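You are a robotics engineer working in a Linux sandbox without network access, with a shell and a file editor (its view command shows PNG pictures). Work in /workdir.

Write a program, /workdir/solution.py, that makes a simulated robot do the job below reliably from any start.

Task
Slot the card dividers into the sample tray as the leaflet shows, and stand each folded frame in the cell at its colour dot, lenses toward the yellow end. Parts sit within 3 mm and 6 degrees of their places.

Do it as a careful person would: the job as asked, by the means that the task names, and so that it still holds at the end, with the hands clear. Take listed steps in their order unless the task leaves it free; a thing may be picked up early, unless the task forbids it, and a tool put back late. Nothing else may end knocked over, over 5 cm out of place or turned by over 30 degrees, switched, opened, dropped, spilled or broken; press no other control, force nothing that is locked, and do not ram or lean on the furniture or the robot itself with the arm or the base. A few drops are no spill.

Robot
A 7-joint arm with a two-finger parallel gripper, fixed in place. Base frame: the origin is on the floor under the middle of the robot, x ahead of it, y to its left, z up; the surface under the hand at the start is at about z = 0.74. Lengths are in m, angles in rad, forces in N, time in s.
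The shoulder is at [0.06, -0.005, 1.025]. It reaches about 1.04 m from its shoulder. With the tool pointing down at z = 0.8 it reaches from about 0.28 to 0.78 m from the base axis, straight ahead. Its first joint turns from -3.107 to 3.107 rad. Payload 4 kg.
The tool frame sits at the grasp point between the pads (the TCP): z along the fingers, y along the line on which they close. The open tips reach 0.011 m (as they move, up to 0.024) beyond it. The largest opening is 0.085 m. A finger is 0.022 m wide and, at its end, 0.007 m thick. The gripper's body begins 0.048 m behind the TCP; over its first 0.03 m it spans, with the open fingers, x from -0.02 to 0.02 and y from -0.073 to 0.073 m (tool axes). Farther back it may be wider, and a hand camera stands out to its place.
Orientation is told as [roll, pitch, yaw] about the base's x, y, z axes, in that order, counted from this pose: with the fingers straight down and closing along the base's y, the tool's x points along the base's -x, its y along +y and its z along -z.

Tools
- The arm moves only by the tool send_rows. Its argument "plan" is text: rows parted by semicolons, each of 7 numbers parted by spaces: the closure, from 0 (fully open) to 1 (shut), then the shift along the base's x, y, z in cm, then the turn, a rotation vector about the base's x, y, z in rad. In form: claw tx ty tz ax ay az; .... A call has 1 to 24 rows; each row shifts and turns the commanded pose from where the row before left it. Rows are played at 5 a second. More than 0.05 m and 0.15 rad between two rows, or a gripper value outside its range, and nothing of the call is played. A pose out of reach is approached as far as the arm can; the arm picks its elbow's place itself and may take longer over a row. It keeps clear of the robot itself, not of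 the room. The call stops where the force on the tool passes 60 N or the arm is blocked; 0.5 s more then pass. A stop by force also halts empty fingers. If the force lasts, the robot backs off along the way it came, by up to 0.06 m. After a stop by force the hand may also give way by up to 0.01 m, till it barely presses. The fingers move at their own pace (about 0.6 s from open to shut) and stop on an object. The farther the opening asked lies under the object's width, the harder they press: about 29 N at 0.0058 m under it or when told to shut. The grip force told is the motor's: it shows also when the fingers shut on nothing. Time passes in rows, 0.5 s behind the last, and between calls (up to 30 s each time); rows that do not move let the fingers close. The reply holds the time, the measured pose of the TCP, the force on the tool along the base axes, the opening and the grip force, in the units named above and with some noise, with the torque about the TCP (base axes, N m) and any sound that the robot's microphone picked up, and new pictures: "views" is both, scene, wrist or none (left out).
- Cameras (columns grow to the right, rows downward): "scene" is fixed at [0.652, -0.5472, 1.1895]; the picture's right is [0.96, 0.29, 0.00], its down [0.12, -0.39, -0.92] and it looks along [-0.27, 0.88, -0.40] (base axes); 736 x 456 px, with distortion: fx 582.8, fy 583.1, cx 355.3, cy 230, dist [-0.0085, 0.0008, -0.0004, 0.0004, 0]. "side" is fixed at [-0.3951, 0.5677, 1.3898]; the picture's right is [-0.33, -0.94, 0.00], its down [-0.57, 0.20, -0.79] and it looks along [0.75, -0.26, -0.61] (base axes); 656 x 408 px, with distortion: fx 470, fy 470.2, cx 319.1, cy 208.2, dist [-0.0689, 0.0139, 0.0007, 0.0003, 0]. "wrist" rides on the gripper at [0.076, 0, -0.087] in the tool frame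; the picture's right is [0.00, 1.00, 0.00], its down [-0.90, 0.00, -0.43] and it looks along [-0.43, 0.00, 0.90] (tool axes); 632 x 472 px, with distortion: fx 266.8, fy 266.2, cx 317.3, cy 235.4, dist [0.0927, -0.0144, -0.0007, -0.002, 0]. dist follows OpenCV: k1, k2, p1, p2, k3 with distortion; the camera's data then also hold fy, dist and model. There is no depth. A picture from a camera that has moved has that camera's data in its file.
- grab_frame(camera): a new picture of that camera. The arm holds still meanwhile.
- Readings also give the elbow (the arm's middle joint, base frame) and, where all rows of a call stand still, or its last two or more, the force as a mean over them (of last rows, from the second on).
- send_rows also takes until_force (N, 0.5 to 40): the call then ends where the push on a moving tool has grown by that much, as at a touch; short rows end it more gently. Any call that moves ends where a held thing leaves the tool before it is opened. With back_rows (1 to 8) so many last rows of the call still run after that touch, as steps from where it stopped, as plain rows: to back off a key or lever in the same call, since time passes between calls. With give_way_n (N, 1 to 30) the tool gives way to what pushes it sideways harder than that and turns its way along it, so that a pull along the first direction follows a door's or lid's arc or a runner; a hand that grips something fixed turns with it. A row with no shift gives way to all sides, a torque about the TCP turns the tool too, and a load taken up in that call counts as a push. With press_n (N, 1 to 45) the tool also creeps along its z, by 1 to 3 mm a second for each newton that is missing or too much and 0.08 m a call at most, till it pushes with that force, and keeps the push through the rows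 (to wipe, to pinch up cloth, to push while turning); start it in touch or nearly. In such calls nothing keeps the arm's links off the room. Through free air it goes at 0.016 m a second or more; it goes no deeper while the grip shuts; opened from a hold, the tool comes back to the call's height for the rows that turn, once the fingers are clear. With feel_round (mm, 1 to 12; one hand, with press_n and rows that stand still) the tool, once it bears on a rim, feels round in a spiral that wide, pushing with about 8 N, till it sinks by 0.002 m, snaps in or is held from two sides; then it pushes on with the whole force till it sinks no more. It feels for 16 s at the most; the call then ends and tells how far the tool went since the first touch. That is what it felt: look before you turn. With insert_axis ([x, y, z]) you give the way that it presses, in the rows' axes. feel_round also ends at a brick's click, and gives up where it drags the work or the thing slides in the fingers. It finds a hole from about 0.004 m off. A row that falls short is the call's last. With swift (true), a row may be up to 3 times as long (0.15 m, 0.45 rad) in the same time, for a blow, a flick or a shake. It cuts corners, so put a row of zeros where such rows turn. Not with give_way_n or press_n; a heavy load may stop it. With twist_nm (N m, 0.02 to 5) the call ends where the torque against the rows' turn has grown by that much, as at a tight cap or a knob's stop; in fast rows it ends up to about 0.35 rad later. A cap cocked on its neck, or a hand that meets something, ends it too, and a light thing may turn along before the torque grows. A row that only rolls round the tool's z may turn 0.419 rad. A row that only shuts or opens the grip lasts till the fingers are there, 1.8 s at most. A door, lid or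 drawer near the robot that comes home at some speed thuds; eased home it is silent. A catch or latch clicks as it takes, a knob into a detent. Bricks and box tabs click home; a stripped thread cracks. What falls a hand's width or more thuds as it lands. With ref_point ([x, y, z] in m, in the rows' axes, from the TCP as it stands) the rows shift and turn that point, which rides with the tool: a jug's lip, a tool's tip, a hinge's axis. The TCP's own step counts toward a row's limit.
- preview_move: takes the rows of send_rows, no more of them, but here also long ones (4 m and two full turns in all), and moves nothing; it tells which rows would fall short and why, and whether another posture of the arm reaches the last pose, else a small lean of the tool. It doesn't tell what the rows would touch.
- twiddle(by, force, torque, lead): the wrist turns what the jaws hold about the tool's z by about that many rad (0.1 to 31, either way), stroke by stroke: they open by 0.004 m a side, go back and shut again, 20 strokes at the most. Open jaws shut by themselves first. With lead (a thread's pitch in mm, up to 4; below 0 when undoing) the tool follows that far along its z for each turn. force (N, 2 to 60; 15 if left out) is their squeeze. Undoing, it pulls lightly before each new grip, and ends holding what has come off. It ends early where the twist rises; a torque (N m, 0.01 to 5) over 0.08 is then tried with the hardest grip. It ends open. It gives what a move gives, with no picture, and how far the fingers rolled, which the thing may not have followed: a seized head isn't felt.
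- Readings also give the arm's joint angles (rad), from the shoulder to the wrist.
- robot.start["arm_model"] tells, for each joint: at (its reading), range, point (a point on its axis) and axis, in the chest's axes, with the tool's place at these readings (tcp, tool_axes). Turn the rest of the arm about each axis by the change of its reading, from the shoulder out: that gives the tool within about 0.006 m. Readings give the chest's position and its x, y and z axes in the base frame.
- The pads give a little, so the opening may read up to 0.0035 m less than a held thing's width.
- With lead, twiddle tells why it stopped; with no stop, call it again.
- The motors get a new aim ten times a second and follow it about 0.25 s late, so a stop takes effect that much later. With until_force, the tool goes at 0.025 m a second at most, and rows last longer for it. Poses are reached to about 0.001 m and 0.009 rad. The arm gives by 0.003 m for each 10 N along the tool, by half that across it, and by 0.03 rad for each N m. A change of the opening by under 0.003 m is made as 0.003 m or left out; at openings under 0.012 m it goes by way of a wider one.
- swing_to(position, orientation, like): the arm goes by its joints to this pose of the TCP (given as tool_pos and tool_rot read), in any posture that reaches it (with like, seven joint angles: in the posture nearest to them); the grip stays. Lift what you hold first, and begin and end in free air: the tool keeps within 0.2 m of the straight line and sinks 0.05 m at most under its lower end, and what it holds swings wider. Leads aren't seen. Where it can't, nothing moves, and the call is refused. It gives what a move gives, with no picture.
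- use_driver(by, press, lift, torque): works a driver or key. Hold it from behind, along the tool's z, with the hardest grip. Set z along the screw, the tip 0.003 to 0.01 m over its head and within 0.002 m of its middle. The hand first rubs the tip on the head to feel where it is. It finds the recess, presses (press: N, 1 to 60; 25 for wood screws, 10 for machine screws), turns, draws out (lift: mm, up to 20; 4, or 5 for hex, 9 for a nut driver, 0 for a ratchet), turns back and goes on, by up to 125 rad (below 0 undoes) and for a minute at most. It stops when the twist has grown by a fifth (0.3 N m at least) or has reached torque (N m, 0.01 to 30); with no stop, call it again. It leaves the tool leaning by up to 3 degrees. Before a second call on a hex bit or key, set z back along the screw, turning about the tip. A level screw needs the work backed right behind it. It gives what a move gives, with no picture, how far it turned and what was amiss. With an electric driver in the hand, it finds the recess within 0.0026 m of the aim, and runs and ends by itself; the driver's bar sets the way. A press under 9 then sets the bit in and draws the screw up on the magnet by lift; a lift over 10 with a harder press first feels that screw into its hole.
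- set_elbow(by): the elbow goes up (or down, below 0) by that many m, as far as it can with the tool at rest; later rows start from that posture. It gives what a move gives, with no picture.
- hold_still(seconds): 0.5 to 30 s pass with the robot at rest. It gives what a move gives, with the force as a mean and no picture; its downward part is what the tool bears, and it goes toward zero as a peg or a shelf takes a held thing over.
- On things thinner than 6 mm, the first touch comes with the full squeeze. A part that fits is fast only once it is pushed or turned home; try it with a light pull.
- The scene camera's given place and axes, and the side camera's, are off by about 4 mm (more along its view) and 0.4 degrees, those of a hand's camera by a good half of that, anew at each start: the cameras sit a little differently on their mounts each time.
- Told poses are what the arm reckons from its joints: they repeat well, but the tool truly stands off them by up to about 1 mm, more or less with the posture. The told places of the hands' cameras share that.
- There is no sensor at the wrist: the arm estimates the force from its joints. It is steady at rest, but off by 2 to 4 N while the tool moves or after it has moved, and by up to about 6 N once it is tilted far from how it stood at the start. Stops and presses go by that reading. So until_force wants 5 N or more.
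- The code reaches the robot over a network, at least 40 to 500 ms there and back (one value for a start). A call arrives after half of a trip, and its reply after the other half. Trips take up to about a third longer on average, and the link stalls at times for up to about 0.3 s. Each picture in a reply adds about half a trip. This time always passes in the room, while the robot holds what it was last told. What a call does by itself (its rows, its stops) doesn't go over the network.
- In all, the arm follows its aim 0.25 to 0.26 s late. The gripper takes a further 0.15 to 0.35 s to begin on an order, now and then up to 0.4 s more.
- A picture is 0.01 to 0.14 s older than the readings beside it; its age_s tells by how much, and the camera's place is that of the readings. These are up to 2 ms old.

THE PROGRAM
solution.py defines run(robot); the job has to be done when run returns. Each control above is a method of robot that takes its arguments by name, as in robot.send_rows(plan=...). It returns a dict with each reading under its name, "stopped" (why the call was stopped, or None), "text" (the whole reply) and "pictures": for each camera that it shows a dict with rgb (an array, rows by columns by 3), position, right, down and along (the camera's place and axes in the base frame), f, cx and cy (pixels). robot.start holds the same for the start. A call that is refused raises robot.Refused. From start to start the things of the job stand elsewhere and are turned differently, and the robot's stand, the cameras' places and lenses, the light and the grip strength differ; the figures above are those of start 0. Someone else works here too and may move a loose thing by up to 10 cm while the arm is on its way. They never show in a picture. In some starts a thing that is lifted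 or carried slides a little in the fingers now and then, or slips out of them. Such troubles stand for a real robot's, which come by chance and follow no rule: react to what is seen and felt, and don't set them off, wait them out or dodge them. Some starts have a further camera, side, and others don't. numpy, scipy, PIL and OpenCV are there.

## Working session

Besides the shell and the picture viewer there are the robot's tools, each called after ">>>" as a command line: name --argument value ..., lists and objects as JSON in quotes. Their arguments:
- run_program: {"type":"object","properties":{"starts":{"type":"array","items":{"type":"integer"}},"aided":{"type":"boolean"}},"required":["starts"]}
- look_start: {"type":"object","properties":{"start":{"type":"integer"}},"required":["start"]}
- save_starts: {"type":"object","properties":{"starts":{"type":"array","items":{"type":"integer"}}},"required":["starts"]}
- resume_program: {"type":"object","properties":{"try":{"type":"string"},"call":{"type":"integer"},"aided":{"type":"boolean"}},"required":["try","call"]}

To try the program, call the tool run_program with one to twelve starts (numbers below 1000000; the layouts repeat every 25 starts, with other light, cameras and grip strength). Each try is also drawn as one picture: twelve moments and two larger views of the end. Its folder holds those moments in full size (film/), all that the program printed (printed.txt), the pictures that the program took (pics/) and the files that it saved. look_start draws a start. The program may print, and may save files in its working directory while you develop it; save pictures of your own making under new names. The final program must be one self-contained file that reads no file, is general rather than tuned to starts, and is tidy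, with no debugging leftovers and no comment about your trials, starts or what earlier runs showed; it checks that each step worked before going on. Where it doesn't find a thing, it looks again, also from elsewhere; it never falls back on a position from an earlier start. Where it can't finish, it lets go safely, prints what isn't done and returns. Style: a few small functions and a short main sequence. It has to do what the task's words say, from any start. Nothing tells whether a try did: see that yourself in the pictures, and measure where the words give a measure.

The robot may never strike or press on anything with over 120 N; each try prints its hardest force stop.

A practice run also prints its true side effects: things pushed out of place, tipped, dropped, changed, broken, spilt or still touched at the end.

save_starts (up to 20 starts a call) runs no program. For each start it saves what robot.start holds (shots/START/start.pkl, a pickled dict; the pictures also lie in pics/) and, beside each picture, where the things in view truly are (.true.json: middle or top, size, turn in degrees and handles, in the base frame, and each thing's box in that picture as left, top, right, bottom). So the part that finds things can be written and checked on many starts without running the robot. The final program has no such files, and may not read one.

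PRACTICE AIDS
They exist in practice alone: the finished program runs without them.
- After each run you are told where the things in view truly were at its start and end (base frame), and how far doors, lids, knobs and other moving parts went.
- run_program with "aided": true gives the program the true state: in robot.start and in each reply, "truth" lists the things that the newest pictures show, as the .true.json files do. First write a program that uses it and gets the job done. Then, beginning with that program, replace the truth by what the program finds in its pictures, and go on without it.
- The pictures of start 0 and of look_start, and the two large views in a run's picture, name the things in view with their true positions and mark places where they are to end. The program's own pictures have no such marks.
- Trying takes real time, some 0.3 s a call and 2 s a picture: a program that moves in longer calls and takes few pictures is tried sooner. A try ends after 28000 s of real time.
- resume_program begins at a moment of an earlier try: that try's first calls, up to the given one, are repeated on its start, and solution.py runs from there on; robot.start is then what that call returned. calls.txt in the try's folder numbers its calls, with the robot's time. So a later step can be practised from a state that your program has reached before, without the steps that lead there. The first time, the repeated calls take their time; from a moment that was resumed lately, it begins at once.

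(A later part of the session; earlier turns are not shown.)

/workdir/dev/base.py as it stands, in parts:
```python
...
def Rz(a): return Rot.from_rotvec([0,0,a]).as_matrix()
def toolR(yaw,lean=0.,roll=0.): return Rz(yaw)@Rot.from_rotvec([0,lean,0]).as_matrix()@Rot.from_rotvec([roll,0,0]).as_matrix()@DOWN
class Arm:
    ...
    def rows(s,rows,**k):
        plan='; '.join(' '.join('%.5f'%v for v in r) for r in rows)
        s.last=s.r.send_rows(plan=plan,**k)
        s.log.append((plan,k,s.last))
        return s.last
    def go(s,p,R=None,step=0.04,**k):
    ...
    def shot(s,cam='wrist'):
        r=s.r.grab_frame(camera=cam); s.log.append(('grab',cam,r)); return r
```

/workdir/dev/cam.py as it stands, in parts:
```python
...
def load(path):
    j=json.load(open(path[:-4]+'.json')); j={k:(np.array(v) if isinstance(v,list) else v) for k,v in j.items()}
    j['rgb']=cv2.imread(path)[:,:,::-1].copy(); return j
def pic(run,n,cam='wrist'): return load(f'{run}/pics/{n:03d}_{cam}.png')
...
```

View /workdir/v/m.jpg

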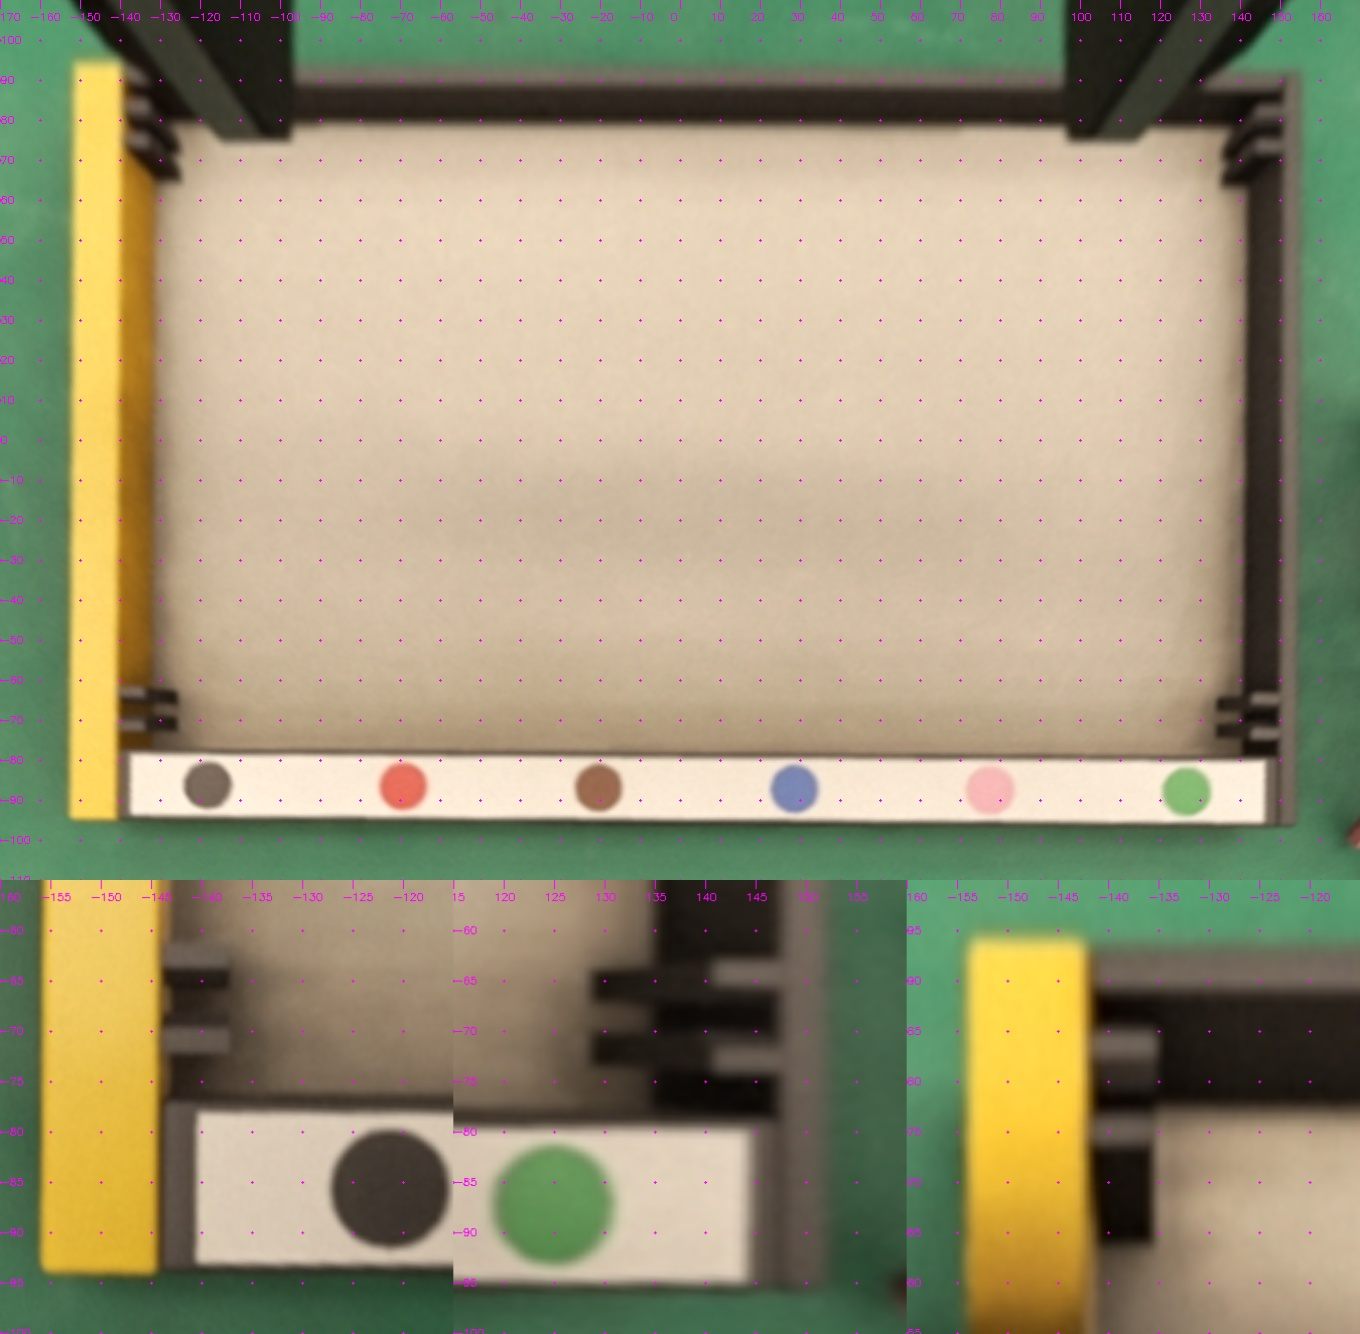

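```bash
cd /workdir/dev; cat > geo.py <<'EOF'
import numpy as np, cv2
from scipy.spatial.transform import Rotation as Rot

def pose(x=0., y=0., z=0., yaw=0., pitch=0., roll=0.):
    T = np.eye(4); T[:3, :3] = Rot.from_euler('xyz', [roll, pitch, yaw]).as_matrix(); T[:3, 3] = x, y, z
    return T
def twist(v):
    T = np.eye(4); T[:3, :3] = Rot.from_rotvec(v[3:6]).as_matrix(); T[:3, 3] = v[:3]
    return T
def untwist(T): return np.r_[T[:3, 3], Rot.from_matrix(T[:3, :3]).as_rotvec()]
def apply(T, P): return P @ T[:3, :3].T + T[:3, 3]
inv = np.linalg.inv
def yaw_of(T): return np.arctan2(T[1, 0], T[0, 0])
TABLE = 0.74
FLIP = np.diag([-1., 1, -1, 1])
_a = np.array([-.43079, 0, .90245]); _a /= np.linalg.norm(_a)
MOUNT = np.eye(4); MOUNT[:3, :3] = np.array([[0, 1, 0], np.cross(_a, [0, 1, 0]), _a]).T; MOUNT[:3, 3] = .0757, 0, -.0864

class View:
    def __init__(s, p, fix=np.eye(4)):
        s.p = p; s.rgb = p['rgb'].astype(np.float32)
        s.told = np.eye(4); s.told[:3, :3] = Rot.from_matrix(np.array([p['right'], p['down'], p['along']]).T).as_matrix(); s.told[:3, 3] = p['position']
        s.cam = s.told @ fix; s.hand = s.told @ inv(MOUNT) @ FLIP
    def pixel(s, Q):
        p = s.p; z = np.maximum(Q[..., 2], 1e-3); x, y = Q[..., 0] / z, Q[..., 1] / z
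        k1, k2, p1, p2 = p['dist'][:4]; r = x * x + y * y; g = 1 + k1 * r + k2 * r * r
        uv = np.stack([p['f'] * (x * g + 2 * p1 * x * y + p2 * (r + 2 * x * x)) + p['cx'], p['fy'] * (y * g + p1 * (r + 2 * y * y) + 2 * p2 * x * y) + p['cy']], -1)
        return np.where((r < 2.6)[..., None], uv, -1e3)
    def project(s, P): return s.pixel(apply(inv(s.cam), P))
    def inside(s, uv, m=3):
        h, w = s.rgb.shape[:2]
        return (uv[..., 0] > m) & (uv[..., 0] < w - 1 - m) & (uv[..., 1] > m) & (uv[..., 1] < h - 1 - m)
def sample(img, uv):
    uv = uv.astype(np.float32)
    return cv2.remap(img, uv[..., 0], uv[..., 1], cv2.INTER_LINEAR, borderMode=cv2.BORDER_REPLICATE)

GREEN = (70, 145, 105)
PAINT = dict(black=((95, 90, 85), (35, 32, 30)), yellow=((250, 210, 85), (170, 120, 25)), felt=((215, 205, 190),) * 2, label=((245, 240, 230),) * 2,
             card=((215, 160, 85), (115, 75, 28)), grey=((140, 133, 130), (55, 60, 58)))
def box_edges(boxes, step=.004):
    P, D, I = [], [], []
    for i, (lo, hi, _) in enumerate(boxes):
        for a in range(2):
            n = int((hi[a] - lo[a] - .002) / step) + 1
            if hi[a] - lo[a] < .0018: continue
            t = lo[a] + (np.arange(n) + .5) / n * (hi[a] - lo[a])
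            for j, b in enumerate((lo[1 - a], hi[1 - a])):
                for k, z in enumerate((lo[2], hi[2])):
                    Q = np.zeros((n, 3)); Q[:, a] = t; Q[:, 1 - a] = b; Q[:, 2] = z
                    P.append(Q); D.append(np.tile(np.eye(3)[a], (n, 1))); I.append(np.tile([i, 1 - a, j, k], (n, 1)))
    return np.vstack(P), np.vstack(D), np.vstack(I)
def cast(eye, rays, bodies):
    depth = np.full(len(rays), np.inf); colour = np.tile(np.float32(GREEN), (len(rays), 1))
    for T, boxes in bodies:
        o = apply(inv(T), eye); d = rays @ T[:3, :3]; d = 1 / np.where(abs(d) < 1e-9, 1e-9, d)
        for lo, hi, paint in boxes:
            a, b = (lo - o) * d, (hi - o) * d
            near = np.minimum(a, b); t = near.max(1)
            hit = (t < np.maximum(a, b).min(1)) & (t > 0) & (t < depth)
            depth[hit] = t[hit]; colour[hit] = np.float32(PAINT[paint])[(near[hit].argmax(1) != 2).astype(int)]
    return depth, colour
EOF
cat > tray_ba.py <<'EOF'
from geo import *
import cam as C, sys
from scipy.optimize import least_squares
def B(x0,x1,y0,y1,z0,z1,c): return (np.array([x0,y0,z0])/1000,np.array([x1,y1,z1])/1000,c)
def tray(fl=3,H=20):
    b=[B(-148,148,-85,85,0,fl,'felt'),B(-160,-148,-103,89,0,H,'yellow'),B(148,152,-103,89,0,H,'black'),B(-148,148,85,89,0,H,'black'),B(-148,148,-103,-85,0,H,'black'),B(-145,145,-102,-86,H-.1,H+.1,'label')]
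    return b
def gripmask(v):
    g=cv2.GaussianBlur(v.rgb.max(2),(0,0),1)
    m=np.zeros(g.shape,np.uint8)
    cv2.fillPoly(m,[np.array([[0,345],[110,335],[190,268],[232,268],[232,330],[205,400],[430,400],[402,330],[402,268],[445,268],[525,335],[632,345],[632,472],[0,472]])],1)
    return m.astype(np.float32)
def match(v,T,boxes,others,reach,dots=True,pitch=.05):
    P,D,I=box_edges(boxes)
    W=apply(T,P); eye=v.cam[:3,3]; ray=W-eye; dist=np.linalg.norm(ray,axis=1); ray/=dist[:,None]
    side=np.cross(ray,D@T[:3,:3].T); side/=np.linalg.norm(side,axis=1)[:,None]
    px=1/v.p['f']
    r=[cast(eye,ray+side*px*k,[(T,boxes)]+others) for k in (-2.5,-.3,.3,2.5)]
    ok=(np.minimum(r[1][0],r[2][0])>dist-.002)&(r[0][1]==r[1][1]).all(1)&(r[2][1]==r[3][1]).all(1)
    step=r[2][1]-r[1][1]; ok&=np.linalg.norm(step,axis=1)>40
    if dots:
        a=np.linspace(0,2*np.pi,12,endpoint=False); u=np.c_[np.cos(a),np.sin(a),0*a]
        for i in range(6):
            Q=np.array([(i-2.5)*pitch,-.094,.0201])+.006*u; t=np.cross([0,0,1],u)
            P=np.vstack([P,Q]);D=np.vstack([D,t]);I=np.vstack([I,np.tile([10+i,0,0,0],(12,1))]); side=np.vstack([side,u@T[:3,:3].T]); step=np.vstack([step,np.full((12,3),100.)]); ok=np.r_[ok,np.ones(12,bool)]
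        W=apply(T,P)
    uv=v.project(W); t=v.project(W+1e-4*D@T[:3,:3].T)-uv; n=t[:,::-1]*[1,-1]; n/=np.linalg.norm(n,axis=1)[:,None]+1e-12
    n*=np.sign(((v.project(W+1e-4*side)-uv)*n).sum(1))[:,None]
    ok&=v.inside(uv,4+reach)&(sample(gripmask(v),uv[None])[0]==0)
    P,I,uv,n,step=P[ok],I[ok],uv[ok],n[ok],step[ok]
    s=np.arange(-reach-1,reach+1.01,.25)
    img=cv2.GaussianBlur(v.rgb,(0,0),.7)
    prof=sum(sample(img,uv[:,None]+s[None,:,None]*n[:,None]+k*(n[:,::-1]*[1,-1])[:,None]) for k in(-1,0,1))/3
    prof=(prof*step[:,None]).sum(2)/(step**2).sum(1)[:,None]
    g=prof[:,6:]-prof[:,:-6]; s=s[3:-3]
    j=g.argmax(1); good=(j>1)&(j<len(s)-2)&(g.max(1)>.1); j=np.clip(j,2,len(s)-3); i=np.arange(len(j))
    a,b,c=g[i,j-2],g[i,j],g[i,j+2]; off=s[j]+.5*.5*(a-c)/np.minimum(a-2*b+c,-1e-6)
    return P[good],I[good],(uv+off[:,None]*n)[good],n[good],np.sign(step.sum(1))[good]
if __name__=='__main__':
    run='../runs/003_start0'
    ns=[2,6,8,14,16,18,21,23,27,29,31,33,37,39,42,44,47,49,52,60]
    pics=[]
    import os
    for n in ns:
        if os.path.exists(f'{run}/pics/{n:03d}_wrist.png'): pics.append(C.pic(run,n))
    T0=pose(.416,.397,.74,np.radians(-42))@pose(.004,.007)
    K=len(pics); x=np.zeros(12+6*K); boxes=tray(); pitch=.05
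    def res(x,M,split=False):
        out=[]
        for k,(v,(P,I,uv,n,sg)) in enumerate(M):
            Tc=inv(v.told@twist(x[6:12])@twist(x[12+6*k:18+6*k]))@T0@twist(x[:6])
            out.append(((v.pixel(apply(Tc,P))-uv)*n).sum(1))
        if split: return out
        return np.r_[np.concatenate(out),x[12:]/np.tile([.0004]*3+[.001]*3,K)]
    for reach in (12,8,5,3,3):
        M=[]
        for k,p in enumerate(pics):
            v=View(p,twist(x[6:12])@twist(x[12+6*k:18+6*k])); M.append((v,match(v,T0@twist(x[:6]),boxes,[],reach,pitch=pitch)))
        x=least_squares(res,x,args=(M,),loss='cauchy',f_scale=reach/5,x_scale=1e-3,max_nfev=8).x
        r=np.concatenate(res(x,M,True)); print(reach,len(r),np.median(abs(r)),(x[:12]*1000).round(2))
    print((x[12:].reshape(-1,6)*1000).round(1))
    # per-edge metric offsets
    import collections; E=collections.defaultdict(list)
    for k,((v,(P,I,uv,n,sg)),r) in enumerate(zip(M,res(x,M,True))):
        Tc=inv(v.told@twist(x[6:12])@twist(x[12+6*k:18+6*k]))@T0@twist(x[:6])
        J=np.stack([((v.pixel(apply(Tc,P+1e-4*e))-v.pixel(apply(Tc,P)))*n).sum(1)/.1 for e in np.eye(3)],1)
        for i,j,rr in zip(I,J,r): E[tuple(i)].append(np.r_[j,-rr])
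    for key in sorted(E):
        A=np.array(E[key]); cols=[0,1] if key[0]>=10 else [key[1],2]
        J=np.c_[A[:,cols],np.ones(len(A))] if key[0]>=10 else A[:,cols]
        s=least_squares(lambda d:np.r_[J@d-A[:,3],.3*d],np.zeros(J.shape[1]),loss='cauchy',f_scale=.5)
        print([int(k) for k in key],len(A),s.x.round(2),np.median(abs(s.fun)).round(2))
    import pickle; pickle.dump((T0@twist(x[:6]),x),open('ba0.pkl','wb'))
EOF
time python3 tray_ba.py
```

```text
12 5693 0.5854631166549442 [ 0.35 -0.18  4.7   4.85 -3.04 -7.92  0.56  3.04 -7.71 -3.29 -1.24  0.46]
8 5805 0.46426615178408737 [  0.39  -0.17 -17.4    6.12  -3.1   -5.41   0.24  -6.68  12.44  -3.33
   0.51  -1.92]
5 5687 0.420029623084347 [  0.45  -0.23 -20.22   7.44  -3.46  -4.11   0.04  -8.04  15.09  -3.39
   1.51  -3.08]
3 5259 0.3363649954891965 [  0.35  -0.14 -19.76  10.13  -3.62  -3.03  -0.03  -8.34  14.65  -3.68
   2.51  -4.13]
3 5313 0.3361459189028829 [  0.39  -0.16 -26.53  10.09  -3.84  -2.22  -0.12 -11.25  20.77  -3.76
   2.85  -4.89]
[[  0.    0.5  -0.7   0.1   0.2  -1.4]
 [  0.    0.3  -0.3  -0.1   0.    0.1]
 [ -0.   -0.   -0.   -5.2  -0.1   1.5]
 [  0.   -0.   -0.1   0.1   0.1   0. ]
 [  0.2  -0.2   0.2  -0.1   0.1   2.7]
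 [  0.2  -1.7   0.9  -8.9  -0.1   1. ]
 [  0.1  -1.   -3.6   0.2   0.    0.1]
 [ -0.    0.6   2.6  -0.1  -0.1   0.3]
 [ -0.7   5.8  -2.6  18.  -12.4  -0.8]
 [ -0.   -0.1   0.5  -8.    0.1  -3.5]
 [ -0.3   1.7  -0.2   0.1   0.1  -0.3]
 [ -0.1   1.8   4.2   0.   -0.    4.4]
 [  0.1  -0.    0.6  -0.1   0.   -0.1]
 [  0.3  -0.1   1.3   0.3   0.    0.3]
 [ -1.7  -0.    1.8  -3.1   3.3   2.4]
 [ -0.2   1.8   1.1   0.1   0.   -0.1]
 [ -0.   -0.1   0.5   0.2  -0.2  -0.3]
 [ -0.   -0.   -0.1   0.1  -0.1  -0.1]
 [  0.1   0.3  -0.   -0.9  -0.1  -1.6]
 [ -0.    0.6  -0.2  -0.1  -0.1   0. ]]
[0, 0, 0, 1] 241 [0.8  2.21] 0.14
[0, 0, 1, 1] 369 [-0.39  1.29] 0.25
[0, 1, 0, 1] 241 [-0.02  0.26] 0.08
[0, 1, 1, 1] 781 [-0.14  0.8 ] 0.18
[1, 0, 0, 1] 554 [-0.02 -0.04] 0.09
[1, 0, 1, 1] 327 [-0.12 -0.33] 0.19
[1, 1, 0, 1] 30 [-0.22 -1.71] 0.18
[1, 1, 1, 1] 21 [-0.06  0.33] 0.2
[2, 0, 0, 1] 384 [ 0.12 -0.99] 0.25
[2, 0, 1, 1] 365 [ 0.39 -0.17] 0.42
[2, 1, 0, 1] 8 [-0.09 -0.95] 0.14
[2, 1, 1, 1] 10 [-0.13  0.  ] 0.15
[3, 0, 0, 1] 7 [-0.11 -0.66] 0.2
[3, 1, 0, 1] 594 [-0.01 -0.83] 0.21
[3, 1, 1, 1] 268 [ 0.66 -0.62] 0.22
[4, 0, 0, 1] 22 [-0.24 -0.3 ] 0.1
[4, 1, 0, 0] 76 [-0.   -0.08] 0.16
[4, 1, 0, 1] 16 [-0.25 -1.04] 0.35
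[4, 1, 1, 1] 16 [-0.1  -1.65] 0.21
[5, 0, 0, 0] 38 [0.78 0.82] 0.09
[5, 0, 0, 1] 22 [0.77 0.32] 0.07
[5, 0, 1, 0] 36 [-1.1   0.95] 0.11
[5, 0, 1, 1] 35 [-1.11  0.76] 0.12
[10, 0, 0, 0] 154 [ 0.4   0.03 -0.09] 0.29
[11, 0, 0, 0] 159 [ 0.2   0.06 -0.07] 0.22
[12, 0, 0, 0] 145 [ 0.04  0.07 -0.11] 0.16
[13, 0, 0, 0] 162 [-0.07  0.04 -0.02] 0.2
[14, 0, 0, 0] 114 [-0.26  0.08  0.2 ] 0.17
[15, 0, 0, 0] 118 [-0.56  0.17 -0.09] 0.24
real	0m15.129s
user	0m21.587s
sys	0m0.299s
```

```bash
cd /workdir/dev; cat > tray_ba2.py <<'EOF'
from tray_ba import *
import os,pickle
names='xi yi fl H xy0 xw1 yn yf Hy sx sy0 sy1 pitch dy dr bias xyi yy0 yy1'.split()
g0=np.array([148,85,4,20,160,152,103,89,20,144,102,86,49.8,94,6,0,148,103,89.])
def tray2(g):
    d=dict(zip(names,g)); globals().update(d)
    return [B(-xyi,xi,-yi,yi,0,fl,'felt'),B(-xy0,-xyi,-yy0,yy1,0,Hy,'yellow'),B(xi,xw1,-yn,yf,0,H,'black'),B(-xyi,xi,yi,yf,0,H,'black'),B(-xyi,xi,-yn,-yi,0,H,'black'),B(-sx,sx,-sy0,-sy1,H+.05,H+.1,'label')]
def pts(g,P,I):
    b=tray2(g); P=P.copy(); A=np.array([[x[0],x[1]] for x in b]); m=I[:,0]<10; i=np.where(m)[0]
    P[i,I[i,1]]=A[I[i,0],I[i,2],I[i,1]]; P[i,2]=A[I[i,0],I[i,3],2]
    i=np.where(~m)[0]; u=(P[i]-np.c_[(I[i,0]-12.5)*.05,-.094+0*i,.0201+0*i])/.006
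    P[i]=np.c_[(I[i,0]-12.5)*pitch/1000,-dy/1000+0*i,(H+.1)/1000+0*i]+u*dr/1000
    return P
def gn(f,x,nd,scale,it=4):
    for _ in range(it):
        r=f(x); J=np.stack([(f(x+1e-3*e)-r)/1e-3 for e in np.eye(len(x))],1)
        w=np.ones(len(r)); w[:nd]=.3/(1+(r[:nd]/scale)**2)
        Hs=J.T@(J*w[:,None]); x=x-np.linalg.solve(Hs,J.T@(w*r))
    return x,np.sqrt(np.diag(np.linalg.inv(Hs)))
if __name__=='__main__':
    run='../runs/003_start0'
    ns=[2,6,8,14,16,18,21,23,27,29,31,33,37,39,42,44,47,49,52,60]
    pics=[C.pic(run,n) for n in ns]
    T0=pose(.416,.397,.74,np.radians(-42))@pose(.004,.007)
    K=len(pics); G=len(g0); x=np.r_[np.zeros(12+6*K),g0]; xp=x.copy()
    sig=np.r_[5,5,.05,.1,.1,20,[3]*3,[6]*3,np.tile([.4]*3+[1.]*3,K),[2]*G]
    tw=lambda v:twist(v/1000)
    for reach in (12,8,5,3,3):
        M=[]
        for k,p in enumerate(pics):
            v=View(p,tw(x[6:12])@tw(x[12+6*k:18+6*k])); M.append((v,match(v,T0@tw(x[:6]),tray2(x[-G:]),[],reach)))
        def res(x):
            out=[]
            for k,(v,(P,I,uv,n,sg)) in enumerate(M):
                Tc=inv(v.told@tw(x[6:12])@tw(x[12+6*k:18+6*k]))@T0@tw(x[:6])
                out.append(((v.pixel(apply(Tc,pts(x[-G:],P,I)))-uv)*n).sum(1)-bias*sg)
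            return np.r_[np.concatenate(out),(x-xp)/sig]
        nd=len(res(x))-len(x)
        x,sd=gn(res,x,nd,reach/6,3)
        print(reach,nd,np.median(abs(res(x)[:nd])),x[:12].round(2))
    print(x[12:-G].reshape(-1,6).round(1).std(0))
    for n,a,b in zip(names,x[-G:],sd[-G:]): print(n,round(a,2),round(b,2),end='; ')
    pickle.dump((T0@tw(x[:6]),x,ns),open('ba0.pkl','wb'))
EOF
time python3 tray_ba2.py
```

```text
12 5742 0.19924749002351586 [ 0.19  0.1  -0.   -0.   -0.01 -6.28 -0.06  2.9  -5.13 -1.03  2.18  0.19]
8 6078 0.15928198921250225 [ 0.13  0.07 -0.   -0.01 -0.01 -6.02 -0.04  3.58 -6.96 -1.74  2.23  0.17]
5 5605 0.1433255086548039 [ 0.15  0.06 -0.   -0.   -0.01 -5.9  -0.14  3.25 -6.16 -1.38  2.52  0.1 ]
3 5589 0.13448416396536506 [ 0.17  0.06 -0.    0.   -0.01 -5.89 -0.11  2.4  -4.35 -1.21  2.36 -0.  ]
3 5691 0.13027447744883863 [ 0.16  0.06 -0.    0.   -0.01 -5.9  -0.12  1.75 -2.99 -1.2   2.4   0.04]
[0.11169154 0.15811388 0.1745709  0.28635642 0.19098429 0.1627114 ]
xi 147.58 0.19; yi 84.77 0.11; fl 4.76 0.93; H 20.47 0.93; xy0 159.26 0.18; xw1 148.3 0.24; yn 102.8 0.18; yf 84.76 0.13; Hy 20.55 0.93; sx 143.62 0.17; sy0 101.36 0.16; sy1 86.01 0.17; pitch 49.59 0.06; dy 93.67 0.14; dr 6.0 0.06; bias 0.17 0.07; xyi 147.43 0.17; yy0 102.46 0.22; yy1 89.32 0.37; 
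real	0m8.807s
user	0m10.407s
sys	0m0.104s
```

```bash
cd /workdir/dev; cat > ex2.py <<'EOF'
def run(robot):
    A=Arm(robot)
    c=np.array([.416,.397,0]); a=np.radians(-42); T=Rz(a)
    def P(x,y,z): return c+T@np.array([x,y,0])+[0,0,z]
    y0=a+np.pi/2
    def view(p,R,both=False):
        A.go(p,R); r=A.shot()
        return r
    def err(p,R,tag):
        print(tag,'err',np.round(1000*(A.p-p),1),np.round(1000*Rot.from_matrix(A.R@R.T).as_rotvec(),0),'F',A.last['contact_force'],A.last['time_s'])
    R=toolR(a); p=P(0,0,.85)
    A.go(p,R)
    for i in range(3): A.rows([[0]*7]); err(p,R,'still')
    for i in range(4):
        A.rows([[0,*(100*(p-A.p)),*Rot.from_matrix(R@A.R.T).as_rotvec()]]); err(p,R,'corr')
    for i in range(8):
        A.rows([[0,.05,0,0,0,0,0]]); p=p+[.0005,0,0]; err(p,R,'dx')
    for i in range(6):
        A.rows([[0,-.05,0,0,0,0,0]]); p=p+[-.0005,0,0]; err(p,R,'-dx')
    for i in range(6):
        A.rows([[0,0,0,0,0,0,.002]]); R=Rz(.002)@R; err(p,R,'dyaw')
    for i in range(6):
        A.rows([[0,0,0,0,0,0,-.002]]); R=Rz(-.002)@R; err(p,R,'-dyaw')
    for i in range(8):
        A.rows([[0,0,0,-.5,0,0,0]]); p=p+[0,0,-.005]; err(p,R,'dz')
    for i in range(8):
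        s=(-1)**i
        A.rows([[0,s*2,s*1,1,0,0,s*.1]]*3); p=p+3*np.array([s*.02,s*.01,.01]); R=Rz(.3*s)@R; err(p,R,'big')
    print(robot.preview_move(plan='0 40 0 0 0 0 0')['text'])
    # leaflet top view
    A.go(P(0,0,.95),toolR(y0-.3))
    La=np.radians(-40); Lc=np.array([.622,.598,0])
    def Lp(x,y,z): return Lc+Rz(La)@np.array([x,y,0])+[0,0,z]
    for x,y,z,l in [(.13,-.11,.88,-.3),(.13,-.095,.85,-.3),(.10,-.095,.85,-.3),(.16,-.095,.85,-.3),(0,-.095,.85,-.3)]:
        view(Lp(x,y,z),toolR(La+np.pi/2-.1,l))
    A.go(P(0,0,.95),toolR(y0-.3))
    # frame from many sides
    f=np.array([.611,-.003,0]); fa=np.radians(22)
    A.go(f+[0,0,.9],toolR(fa-.3))
    for k in range(8):
        ya=fa-.3-k*np.pi/4*.97
        view(f+Rz(ya)@[.0,0,.815],toolR(ya))
        view(f+Rz(ya)@[-.03,0,.83],toolR(ya,-.45 if np.cos(ya)>-.5 else 0))
    pickle.dump(A.log,open('log.pkl','wb'))
EOF
cat base.py ex2.py > ../solution.py
```

```text
(no output)
```

>>> run_program --starts '[0]' --aided true

```text
start 0: the program ran to its end; ended at 92 s after 96 calls; force stops 0; side effects: none; picture: runs/004_start0/film.png
truly, at the start (base frame, m): sample tray middle [0.416, 0.397, 0.75], turned -42.0 degrees; long card divider middle [0.225, 0.283, 0.758], turned -41.0 degrees; long card divider middle [0.25, 0.312, 0.758], turned -41.0 degrees; short card divider middle [0.121, 0.648, 0.758], turned 45.0 degrees; short card divider middle [0.147, 0.623, 0.758], turned 45.0 degrees; short card divider middle [0.173, 0.597, 0.758], turned 45.0 degrees; short card divider middle [0.198, 0.572, 0.758], turned 45.0 degrees; short card divider middle [0.224, 0.547, 0.758], turned 45.0 degrees; sample frame middle [0.668, 0.261, 0.761], turned -145.0 degrees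; sample frame middle [0.433, 0.104, 0.761], turned -148.0 degrees; sample frame middle [0.694, 0.167, 0.761], turned -138.0 degrees; sample frame middle [0.611, -0.003, 0.761], turned -158.0 degrees; sample frame middle [0.534, 0.228, 0.761], turned 52.0 degrees; sample frame middle [0.558, 0.125, 0.761], turned -142.0 degrees; left temple middle [0.52, 0.235, 0.766], turned to 8.0 degrees (shut 8.0, open 90.0); right temple middle [0.532, 0.234, 0.766], turned to 0.0 degrees (shut 0.0, open 90.0)
truly, at the end (base frame, m): sample tray middle [0.416, 0.397, 0.75], turned -42.0 degrees; long card divider middle [0.225, 0.283, 0.758], turned -41.0 degrees; long card divider middle [0.25, 0.312, 0.758], turned -41.0 degrees; short card divider middle [0.121, 0.648, 0.758], turned 45.0 degrees; short card divider middle [0.147, 0.623, 0.758], turned 45.0 degrees; short card divider middle [0.173, 0.597, 0.758], turned 45.0 degrees; short card divider middle [0.198, 0.572, 0.758], turned 45.0 degrees; short card divider middle [0.224, 0.547, 0.758], turned 45.0 degrees; sample frame middle [0.668, 0.261, 0.761], turned -145.0 degrees; sample frame middle [0.433, 0.104, 0.761], turned -148.0 degrees; sample frame middle [0.694, 0.167, 0.761], turned -138.0 degrees; sample frame middle [0.611, -0.003, 0.761], turned -158.0 degrees; sample frame middle [0.534, 0.228, 0.761], turned 52.0 degrees; sample frame middle [0.558, 0.125, 0.761], turned -142.0 degrees; right temple middle [0.61, -0.009, 0.766], turned to 0.0 degrees (shut 0.0, open 90.0); left temple middle [0.62, -0.015, 0.766], turned to 8.0 degrees (shut 8.0, open 90.0)
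truly, parts that move: left temple turns from 8 (shut) to 90 (open) degrees: 8 at the start, 8 to 8 on the way, 8 at the end; right temple turns from 0 (shut) to 90 (open) degrees: 0 at the start, 0 to 0 on the way, 0 at the end
0, -0.4, 0.0] None t 62.2
go [ 0.5811 -0.0055  0.83  ] err mm [ 0.7 -1.   0. ] rot [ 0.0036  0.0003 -0.0002] q [-0.307, 0.607, -0.36, 2.023, 1.014, 0.166, 2.304] F [-0.7, 0.2, -0.9] None t 64.6
go [ 0.611 -0.003  0.815] err mm [ 0.5 -1.   1.4] rot [-0.0019  0.0041  0.0029] q [-0.286, 0.873, -0.513, 1.407, 0.469, 0.988, 2.131] F [-0.1, -0.7, -0.8] None t 67.5
go [0.5876 0.0158 0.83  ] err mm [-0.1  1.1 -0.4] rot [ 0.0001 -0.0027 -0.0023] q [0.232, 0.637, -0.002, 1.88, 0.843, 0.482, 1.497] F [-1.1, 0.4, -1.2] None t 69.1
go [ 0.611 -0.003  0.815] err mm [0.3 1.  0.8] rot [-0.002  -0.0003  0.0017] q [-0.145, 0.822, -0.248, 1.419, 0.227, 0.929, 1.539] F [-0.5, 0.2, 0.5] None t 71.3
go [0.6071 0.0267 0.83  ] err mm [-0.3 -0.8 -2. ] rot [ 0.0073 -0.0018 -0.004 ] q [0.3, 0.829, 0.023, 1.436, 0.504, 1.009, 1.112] F [-0.7, 0.1, 0.2] None t 73.6
go [ 0.611 -0.003  0.815] err mm [-0.4  0.5  0.5] rot [-0.0061  0.0069  0.0035] q [-0.037, 0.808, -0.059, 1.419, 0.061, 0.923, 0.904] F [-0.1, 0.1, -0.6] None t 75.8
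go [0.6287 0.0212 0.83  ] err mm [-0.8 -0.  -1. ] rot [-0.0042 -0.0007  0.0025] q [0.005, 0.819, -0.059, 1.34, 0.056, 0.983, 0.866] F [0.2, -1.0, -0.3] None t 76.7
go [ 0.611 -0.003  0.815] err mm [ 0.9 -0.2  0.7] rot [ 0.0012 -0.0069 -0.0016] q [0.075, 0.799, 0.148, 1.436, -0.138, 0.909, 0.29] F [-1.8, -0.7, 0.4] None t 78.7
go [0.6405 0.0023 0.83  ] err mm [-0.3 -0.  -0.4] rot [-0.0005  0.003  -0.0026] q [0.082, 0.843, 0.154, 1.288, -0.133, 1.025, 0.267] F [-1.1, -0.2, 0.0] None t 79.8
go [ 0.611 -0.003  0.815] err mm [0.5 0.  1. ] rot [-0.0022 -0.0033 -0.003 ] q [0.182, 0.813, 0.335, 1.438, -0.3, 0.937, -0.353] F [-0.8, 1.0, -0.8] None t 81.8
go [ 0.636  -0.0195  0.83  ] err mm [-0.7  0.7 -0.4] rot [-0.0011 -0.0017  0.001 ] q [0.143, 0.841, 0.339, 1.321, -0.291, 1.025, -0.342] F [-0.9, -0.7, 0.4] None t 83.5
go [ 0.611 -0.003  0.815] err mm [-0.7  0.1  0.4] rot [0.0029 0.0007 0.0019] q [0.274, 0.841, 0.513, 1.442, -0.461, 0.981, -0.99] F [0.1, -0.8, 0.1] None t 85.6
go [ 0.6177 -0.0322  0.83  ] err mm [0.9 0.1 0.4] rot [-0.0029 -0.0007  0.0039] q [-0.113, 0.958, 0.337, 1.175, -0.661, 1.368, -0.749] F [-0.8, -1.2, 0.3] None t 87.3
go [ 0.611 -0.003  0.815] err mm [ 0.5 -0.9 -0.2] rot [ 0.001  -0.0041  0.0007] q [0.365, 0.881, 0.688, 1.452, -0.613, 1.025, -1.642] F [-1.2, 1.0, 0.9] None t 90.2
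go [ 0.5957 -0.0288  0.83  ] err mm [-1.   0.9  0.5] rot [ 0.0003 -0.0033  0.0014] q [-0.045, 0.738, 0.405, 1.703, -0.969, 0.913, -1.079] F [-1.1, -0.7, 1.0] None t 91.8
```

```bash
cd /workdir; head -62 runs/004_start0/printed.txt | cut -c1-200; ls runs/004_start0/pics/*wrist.png | xargs -n1 basename | cut -c1-3| tr '\n' ' '
```

```text
go [0.416 0.397 0.85 ] err mm [ 0.1 -0.3 -0.2] rot [-0.0015  0.0013 -0.003 ] q [0.641, 0.752, -0.342, 1.459, 0.279, 0.981, 1.353] F [-1.2, -0.9, 0.0] None t 2.4
still err [-0.4 -0.3  0.6] [ 1.  1. -2.] F [-1.0, -1.3, -0.7] 3.1
still err [-0.4 -0.4  0.5] [ 1.  1. -2.] F [-1.0, -1.3, -0.7] 4.0
still err [-0.4 -0.4  0.5] [ 1.  1. -2.] F [-0.9, -1.3, -0.7] 4.8
corr err [-0.2 -0.4 -0.6] [ 1.  1. -2.] F [-1.3, -0.9, 0.0] 5.5
corr err [ 0.7 -0.1  0.1] [ 1.  1. -2.] F [-1.8, -0.2, 0.0] 6.4
corr err [-0.4  0.7  0.3] [-7. -0.  7.] F [-2.0, -0.2, -0.7] 7.2
corr err [ 0.3 -0.2  0.4] [ 3. -8. -2.] F [-1.6, -0.5, -1.0] 8.0
dx err [-0.3 -0.2  0.2] [ 3. -8. -2.] F [-1.6, -0.4, -0.8] 8.8
dx err [ 0.3 -0.2  0. ] [ 3. -8. -2.] F [-1.5, 0.0, -1.4] 9.6
dx err [-0.2 -0.1 -0.1] [ 3. -8. -2.] F [-1.4, 0.0, -1.4] 10.4
dx err [0.5 0.1 0. ] [ 3. -8. -2.] F [-1.8, 0.2, -0.8] 11.2
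dx err [-0.1  0.1  0. ] [ 3. -8. -2.] F [-1.8, 0.3, -0.9] 12.0
dx err [ 0.7 -0.3  0. ] [ 3. -8. -2.] F [-1.7, 0.7, -1.0] 12.8
dx err [ 0.1 -0.3 -0.2] [ 3. -8. -2.] F [-1.6, 0.6, -1.0] 13.6
dx err [0.5 0.  0.1] [ 3. -8. -2.] F [-1.8, 0.4, -0.5] 14.4
-dx err [-0.1 -0.4 -0.2] [ 3. -8. -2.] F [-0.7, 0.3, -0.2] 15.2
-dx err [ 0.5 -0.3  0. ] [ 3. -8. -2.] F [-0.8, 0.3, -0.3] 16.0
-dx err [-0.1 -0.3 -0.2] [ 3. -8. -2.] F [-0.9, 0.1, -0.4] 16.8
-dx err [ 0.5 -0.3 -0.1] [ 3. -8. -2.] F [-0.9, 0.1, -0.4] 17.6
-dx err [-0.3  0.1 -0.2] [ 3. -8. -2.] F [-1.0, -0.1, -0.7] 18.4
-dx err [0.4 0.1 0. ] [ 3. -8. -2.] F [-1.0, -0.1, -0.6] 19.4
dyaw err [ 0.3  0.1 -0.1] [ 3. -8. -4.] F [-1.0, -0.1, -0.7] 20.2
dyaw err [ 0.4  0.1 -0.1] [ 3. -8. -6.] F [-1.1, -0.1, -0.6] 21.0
dyaw err [ 0.3  0.1 -0.1] [ 3. -8. -8.] F [-1.0, -0.1, -0.6] 21.8
dyaw err [ 0.4  0.  -0.1] [ 3. -7. -1.] F [-0.3, 0.2, -0.7] 22.6
dyaw err [ 0.3  0.  -0.1] [ 3. -7. -3.] F [-0.3, 0.2, -0.7] 23.4
dyaw err [ 0.4  0.1 -0.1] [ 3. -7. -5.] F [-0.3, 0.2, -0.8] 24.2
-dyaw err [ 0.4  0.1 -0.1] [ 3. -7. -3.] F [-0.3, 0.2, -0.8] 25.1
-dyaw err [ 0.4  0.  -0.1] [ 3. -7. -1.] F [-0.4, 0.2, -0.8] 25.9
-dyaw err [ 0.3  0.1 -0.1] [ 3. -7.  1.] F [-0.3, 0.2, -0.8] 26.7
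-dyaw err [ 0.4  0.  -0.1] [ 3. -7.  3.] F [-0.3, 0.2, -0.7] 27.5
-dyaw err [ 0.3  0.1 -0.2] [ 3. -7. -4.] F [-0.3, 0.6, -0.8] 28.3
-dyaw err [0.4 0.1 0. ] [ 3. -7. -2.] F [-0.2, 0.6, -0.8] 29.1
dz err [ 0.1  0.  -0.1] [ 3. -7. -2.] F [-0.8, -1.0, 0.3] 29.9
dz err [0.5 0.1 0.2] [ 3. -7. -2.] F [-0.8, -1.6, 0.7] 30.7
dz err [ 0.3  0.3 -0.6] [ 3. -7. -2.] F [-0.7, -1.5, 0.1] 31.5
dz err [ 0.2  0.4 -0.2] [ 3. -7. -2.] F [0.2, -1.4, 0.7] 32.3
dz err [ 0.3  0.1 -0.1] [ 3. -7. -2.] F [-0.8, 0.0, -0.2] 33.1
dz err [-0.3 -0.3 -0.1] [ 3. -7. -2.] F [-0.4, 0.0, -0.5] 33.9
dz err [ 0.1 -0.2 -0.1] [ 3. -7. -2.] F [-1.2, 0.0, -0.1] 34.9
dz err [ 0.4  0.3 -0.2] [ 3. -7. -2.] F [-0.7, -0.2, -0.3] 35.7
big err [-0.1 -0.5 -0.2] [ 4. -2. -2.] F [-0.4, -0.1, 0.0] 36.9
big err [ 0.1 -0.5  0.1] [ 5. -5. -2.] F [-1.4, -1.2, 0.5] 38.2
big err [ 0.7 -0.8 -0.1] [7. 2. 0.] F [0.3, -1.1, -0.2] 39.4
big err [ 0.2 -0.4 -0.6] [ 6. -8.  0.] F [0.5, -0.4, -0.4] 40.7
big err [-0.2 -0.2 -0.4] [ 6.  2. -1.] F [-0.7, 0.0, 0.1] 41.9
big err [-0.4  0.  -0.2] [ 2. -8. -5.] F [-0.3, 0.0, -0.5] 43.1
big err [1.  0.3 0. ] [ 9. -1. -3.] F [-0.4, -1.1, 0.1] 44.3
big err [-0.1 -0.8  0.3] [ 9. -4. -7.] F [0.0, -0.4, 0.3] 45.5
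would fall short: row 1 (row 1: joint 4, 6 at its end (1 is at the shoulder); short by 0.235 m and 0.0 rad; no clear posture reaches the last pose from here)
go [0.416 0.397 0.95 ] err mm [ 0.1  1.3 -0.3] rot [ 0.     -0.0058  0.0072] q [0.485, 0.7, -0.67, 1.314, 0.44, 1.269, 2.52] F [-0.1, -0.5, 0.6] None t 48.2
go [0.6509 0.4302 0.88  ] err mm [ 0.  -0.1 -0.1] rot [-0.0014  0.0014 -0.0027] q [0.368, 1.037, -0.674, 0.913, 0.627, 1.052, 2.997] F [-0.9, -1.3, 0.0] None t 50.2
go [0.6605 0.4417 0.85  ] err mm [-0.7  0.1 -0.3] rot [-0.0028 -0.0013 -0.0035] q [0.394, 1.1, -0.656, 0.867, 0.642, 1.028, 2.998] F [-2.4, -0.2, -1.7] None t 51.3
go [0.6375 0.4609 0.85  ] err mm [ 0.9 -0.6  0.6] rot [-0.0007 -0.0034  0.0004] q [0.428, 1.08, -0.648, 0.909, 0.648, 1.005, 2.944] F [-0.8, 0.3, 0.6] None t 52.3
go [0.6835 0.4224 0.85  ] err mm [-0.6  0.5 -0.4] rot [0.0027 0.0027 0.0035] q [0.347, 1.134, -0.709, 0.812, 0.668, 1.063, 3.058] F [-1.0, -1.7, -0.9] None t 53.5
go [0.5609 0.5252 0.85  ] err mm [ 0.9 -0.2  0. ] rot [-0.0014 -0.0013 -0.0003] q [0.565, 1.049, -0.642, 0.988, 0.7, 0.983, 2.742] F [-0.5, -1.4, 0.7] None t 55.1
go [0.416 0.397 0.95 ] err mm [-1.  -0.3  0.6] rot [ 0.0027 -0.0007  0.0012] q [0.461, 0.709, -0.712, 1.314, 0.459, 1.279, 2.501] F [-0.8, 0.2, 1.0] None t 57.2
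go [ 0.611 -0.003  0.9  ] err mm [-0.3  1.4  0.6] rot [0.0026 0.0052 0.003 ] q [-0.323, 0.78, -0.609, 1.312, 0.445, 1.187, 2.913] F [-1.9, 0.0, -1.1] None t 61.0
go [ 0.611 -0.003  0.815] err mm [-0.1  0.4 -0.9] rot [-0.002  -0.0002 -0.004 ] q [-0.293, 0.878, -0.534, 1.414, 0.492, 0.983, 2.866] F [0.0, -0.4, 0.0] None t 62.2
go [ 0.5811 -0.0055  0.83  ] err mm [ 0.7 -1.   0. ] rot [ 0.0036  0.0003 -0.0002] q [-0.307, 0.607, -0.36, 2.023, 1.014, 0.166, 2.304] F [-0.7, 0.2, -0.9] None t 64.6
go [ 0.611 -0.003  0.815] err mm [ 0.5 -1.   1.4] rot [-0.0019  0.0041  0.0029] q [-0.286, 0.873, -0.513, 1.407, 0.469, 0.988, 2.131] F [-0.1, -0.7, -0.8] None t 67.5
000 063 065 067 069 071 076 079 082 084 086 089 091 093 096 098 100 102 105 107 109 112 
```

```bash
cd /workdir/dev; python3 - <<'EOF'
from geo import *
import pickle
np.set_printoptions(suppress=True,linewidth=200,precision=2)
L=pickle.load(open('../runs/004_start0/log.pkl','rb'))
p=np.array([0.4639, 0.1856, 1.0623]); R=Rot.from_euler('xyz',[0,-.002,.002])
for i,e in enumerate(L):
    if e[0]!='grab':
        for r in e[0].split(';'):
            r=np.array(r.split(),float); p=p+r[1:4]/100; R=Rot.from_rotvec(r[4:])*R
        last=e[2]
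        if i<12 or 36<=i<44: print(i,'cmd',p*1000,np.degrees(R.as_euler('xyz')),'got',np.array(last['tool_pos'])*1000,np.degrees(last['tool_rot']))
    else:
        h=View(e[2]['pictures']['wrist']).hand
        if i<85: print(i,'cmd',p*1000,np.degrees(R.as_euler('xyz')),'got',np.array(last['tool_pos'])*1000,np.degrees(last['tool_rot']),'cam',h[:3,3]*1000,np.degrees(Rot.from_matrix(h[:3,:3]).as_euler('xyz')))
EOF
```

```text
0 cmd [416. 397. 850.] [ -0.   0. -42.] got [416.1 396.7 849.8] [ -0.11   0.   -42.17]
1 cmd [416. 397. 850.] [ -0.   0. -42.] got [415.6 396.7 850.6] [  0.     0.11 -42.11]
2 cmd [416. 397. 850.] [ -0.   0. -42.] got [415.6 396.6 850.5] [  0.     0.11 -42.11]
3 cmd [416. 397. 850.] [ -0.   0. -42.] got [415.6 396.6 850.5] [  0.     0.11 -42.11]
4 cmd [416.4 397.4 849.5] [ -0.    -0.11 -41.89] got [415.8 396.6 849.4] [  0.     0.11 -42.11]
5 cmd [416.6 397.8 850.1] [ -0.    -0.23 -41.78] got [416.7 396.9 850.1] [  0.     0.11 -42.11]
6 cmd [415.9 397.9 850. ] [ -0.    -0.34 -41.66] got [415.6 397.7 850.3] [ -0.29  -0.29 -41.6 ]
7 cmd [416.3 397.2 849.7] [  0.28  -0.06 -42.07] got [416.3 396.8 850.4] [  0.4   -0.23 -42.11]
8 cmd [416.8 397.2 849.7] [  0.28  -0.06 -42.07] got [416.2 396.8 850.2] [  0.4   -0.23 -42.11]
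9 cmd [417.3 397.2 849.7] [  0.28  -0.06 -42.07] got [417.3 396.8 850. ] [  0.4   -0.23 -42.11]
10 cmd [417.8 397.2 849.7] [  0.28  -0.06 -42.07] got [417.3 396.9 849.9] [  0.4   -0.23 -42.11]
11 cmd [418.3 397.2 849.7] [  0.28  -0.06 -42.07] got [418.5 397.1 850. ] [  0.4   -0.23 -42.11]
36 cmd [417.3 397.2 834.7] [  0.28  -0.06 -42.07] got [417.3 397.3 834.4] [  0.4   -0.17 -42.11]
37 cmd [417.3 397.2 829.7] [  0.28  -0.06 -42.07] got [417.2 397.4 829.8] [  0.4   -0.17 -42.11]
38 cmd [417.3 397.2 824.7] [  0.28  -0.06 -42.07] got [417.3 397.1 824.9] [  0.4   -0.17 -42.11]
39 cmd [417.3 397.2 819.7] [  0.28  -0.06 -42.07] got [416.7 396.7 819.9] [  0.4   -0.17 -42.11]
40 cmd [417.3 397.2 814.7] [  0.28  -0.06 -42.07] got [417.1 396.8 814.9] [  0.4   -0.17 -42.11]
41 cmd [417.3 397.2 809.7] [  0.28  -0.06 -42.07] got [417.4 397.3 809.8] [  0.4   -0.17 -42.11]
42 cmd [477.3 427.2 839.7] [  0.28  -0.06 -24.88] got [476.9 426.5 839.8] [  0.23   0.   -24.92]
43 cmd [417.3 397.2 869.7] [  0.28  -0.06 -42.07] got [417.1 396.5 870.1] [  0.4    0.   -42.11]
52 cmd [651.18 429.87 879.7 ] [ -0.04 -17.12  44.19] got [650.9 430.1 879.9] [  0.   -17.07  44.12] cam [650.7  429.7  879.24] [ -0.13 -17.08  44.12]
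54 cmd [660.8  441.44 849.8 ] [ -0.04 -17.24  44.34] got [659.8 441.8 849.7] [ -0.17 -17.13  44.12] cam [659.6  441.36 849.52] [ -0.19 -17.12  44.11]
56 cmd [638.54 460.58 850.1 ] [  0.14 -17.3   44.49] got [638.4 460.3 850.6] [ -0.17 -17.3   44.35] cam [638.03 460.88 851.5 ] [ -0.05 -17.35  44.37]
58 cmd [683.64 422.66 849.5 ] [  0.31 -17.18  44.42] got [682.9 422.9 849.6] [  0.23 -17.19  44.4 ] cam [683.17 422.05 849.56] [  0.14 -17.15  44.38]
60 cmd [561.68 524.99 849.9 ] [  0.08 -17.18  44.28] got [561.8 525.  850. ] [ -0.11 -17.19  44.29] cam [560.89 525.47 849.91] [  0.04 -17.18  44.38]
64 cmd [612.18  -4.11 813.7 ] [-0.09 -0.17  4.56] got [610.9  -2.6 814.1] [-0.11  0.    4.58] cam [610.9   -2.53 814.99] [-0.19 -0.22  4.64]
66 cmd [582.38  -7.03 829.6 ] [  0.03 -25.95   4.78] got [581.8  -6.5 830. ] [  0.23 -25.78   4.7 ] cam [581.57  -6.48 829.73] [  0.16 -25.78   4.7 ]
68 cmd [611.58  -3.53 814.6 ] [ -0.16  -0.17 -38.76] got [611.5  -4.  816.4] [ -0.23   0.11 -38.67] cam [611.7   -4.13 816.48] [ -0.12   0.09 -38.65]
70 cmd [587.71  16.29 828.2 ] [  0.11 -26.06 -38.94] got [587.5  16.9 829.6] [  0.11 -25.9  -39.02] cam [587.22  16.41 829.75] [  0.1  -25.96 -39.05]
72 cmd [611.21  -3.61 813.6 ] [  0.04  -0.16 -82.42] got [611.3  -2.  815.8] [  0.    -0.11 -82.39] cam [611.33  -3.   815.89] [ -0.01   0.16 -82.43]
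74 cmd [606.99  25.13 827.8 ] [  0.05 -25.83 -82.52] got [606.8  25.9 828. ] [  0.17 -25.38 -82.79] cam [606.86  25.87 828.06] [  0.29 -25.37 -82.79]
76 cmd [611.19  -3.77 814.8 ] [  -0.01   -0.45 -125.89] got [610.6  -2.5 815.5] [  -0.11   -0.52 -125.94] cam [611.17  -3.25 815.24] [  -0.09   -0.4  -125.87]
78 cmd [629.29  19.96 829.3 ] [   0.11    0.07 -126.09] got [627.9  21.2 829. ] [   0.17   -0.17 -125.99] cam [628.8   21.08 829.69] [   0.23    0.01 -125.9 ]
80 cmd [612.38  -4.24 815.3 ] [  -0.06    0.24 -169.89] got [611.9  -3.2 815.7] [   0.      0.4  -169.88] cam [612.19  -3.37 815.39] [  -0.01    0.47 -169.79]
82 cmd [641.01   1.27 829.6 ] [  -0.06   -0.16 -169.79] got [640.2   2.3 829.6] [   0.     -0.17 -169.94] cam [640.2    2.09 829.67] [   0.02   -0.05 -169.9 ]
84 cmd [611.81  -4.03 815.  ] [ -0.06   0.01 146.71] got [611.5  -3.  816. ] [  0.     0.23 146.39] cam [611.3   -3.16 816.  ] [ -0.03   0.23 146.49]
```

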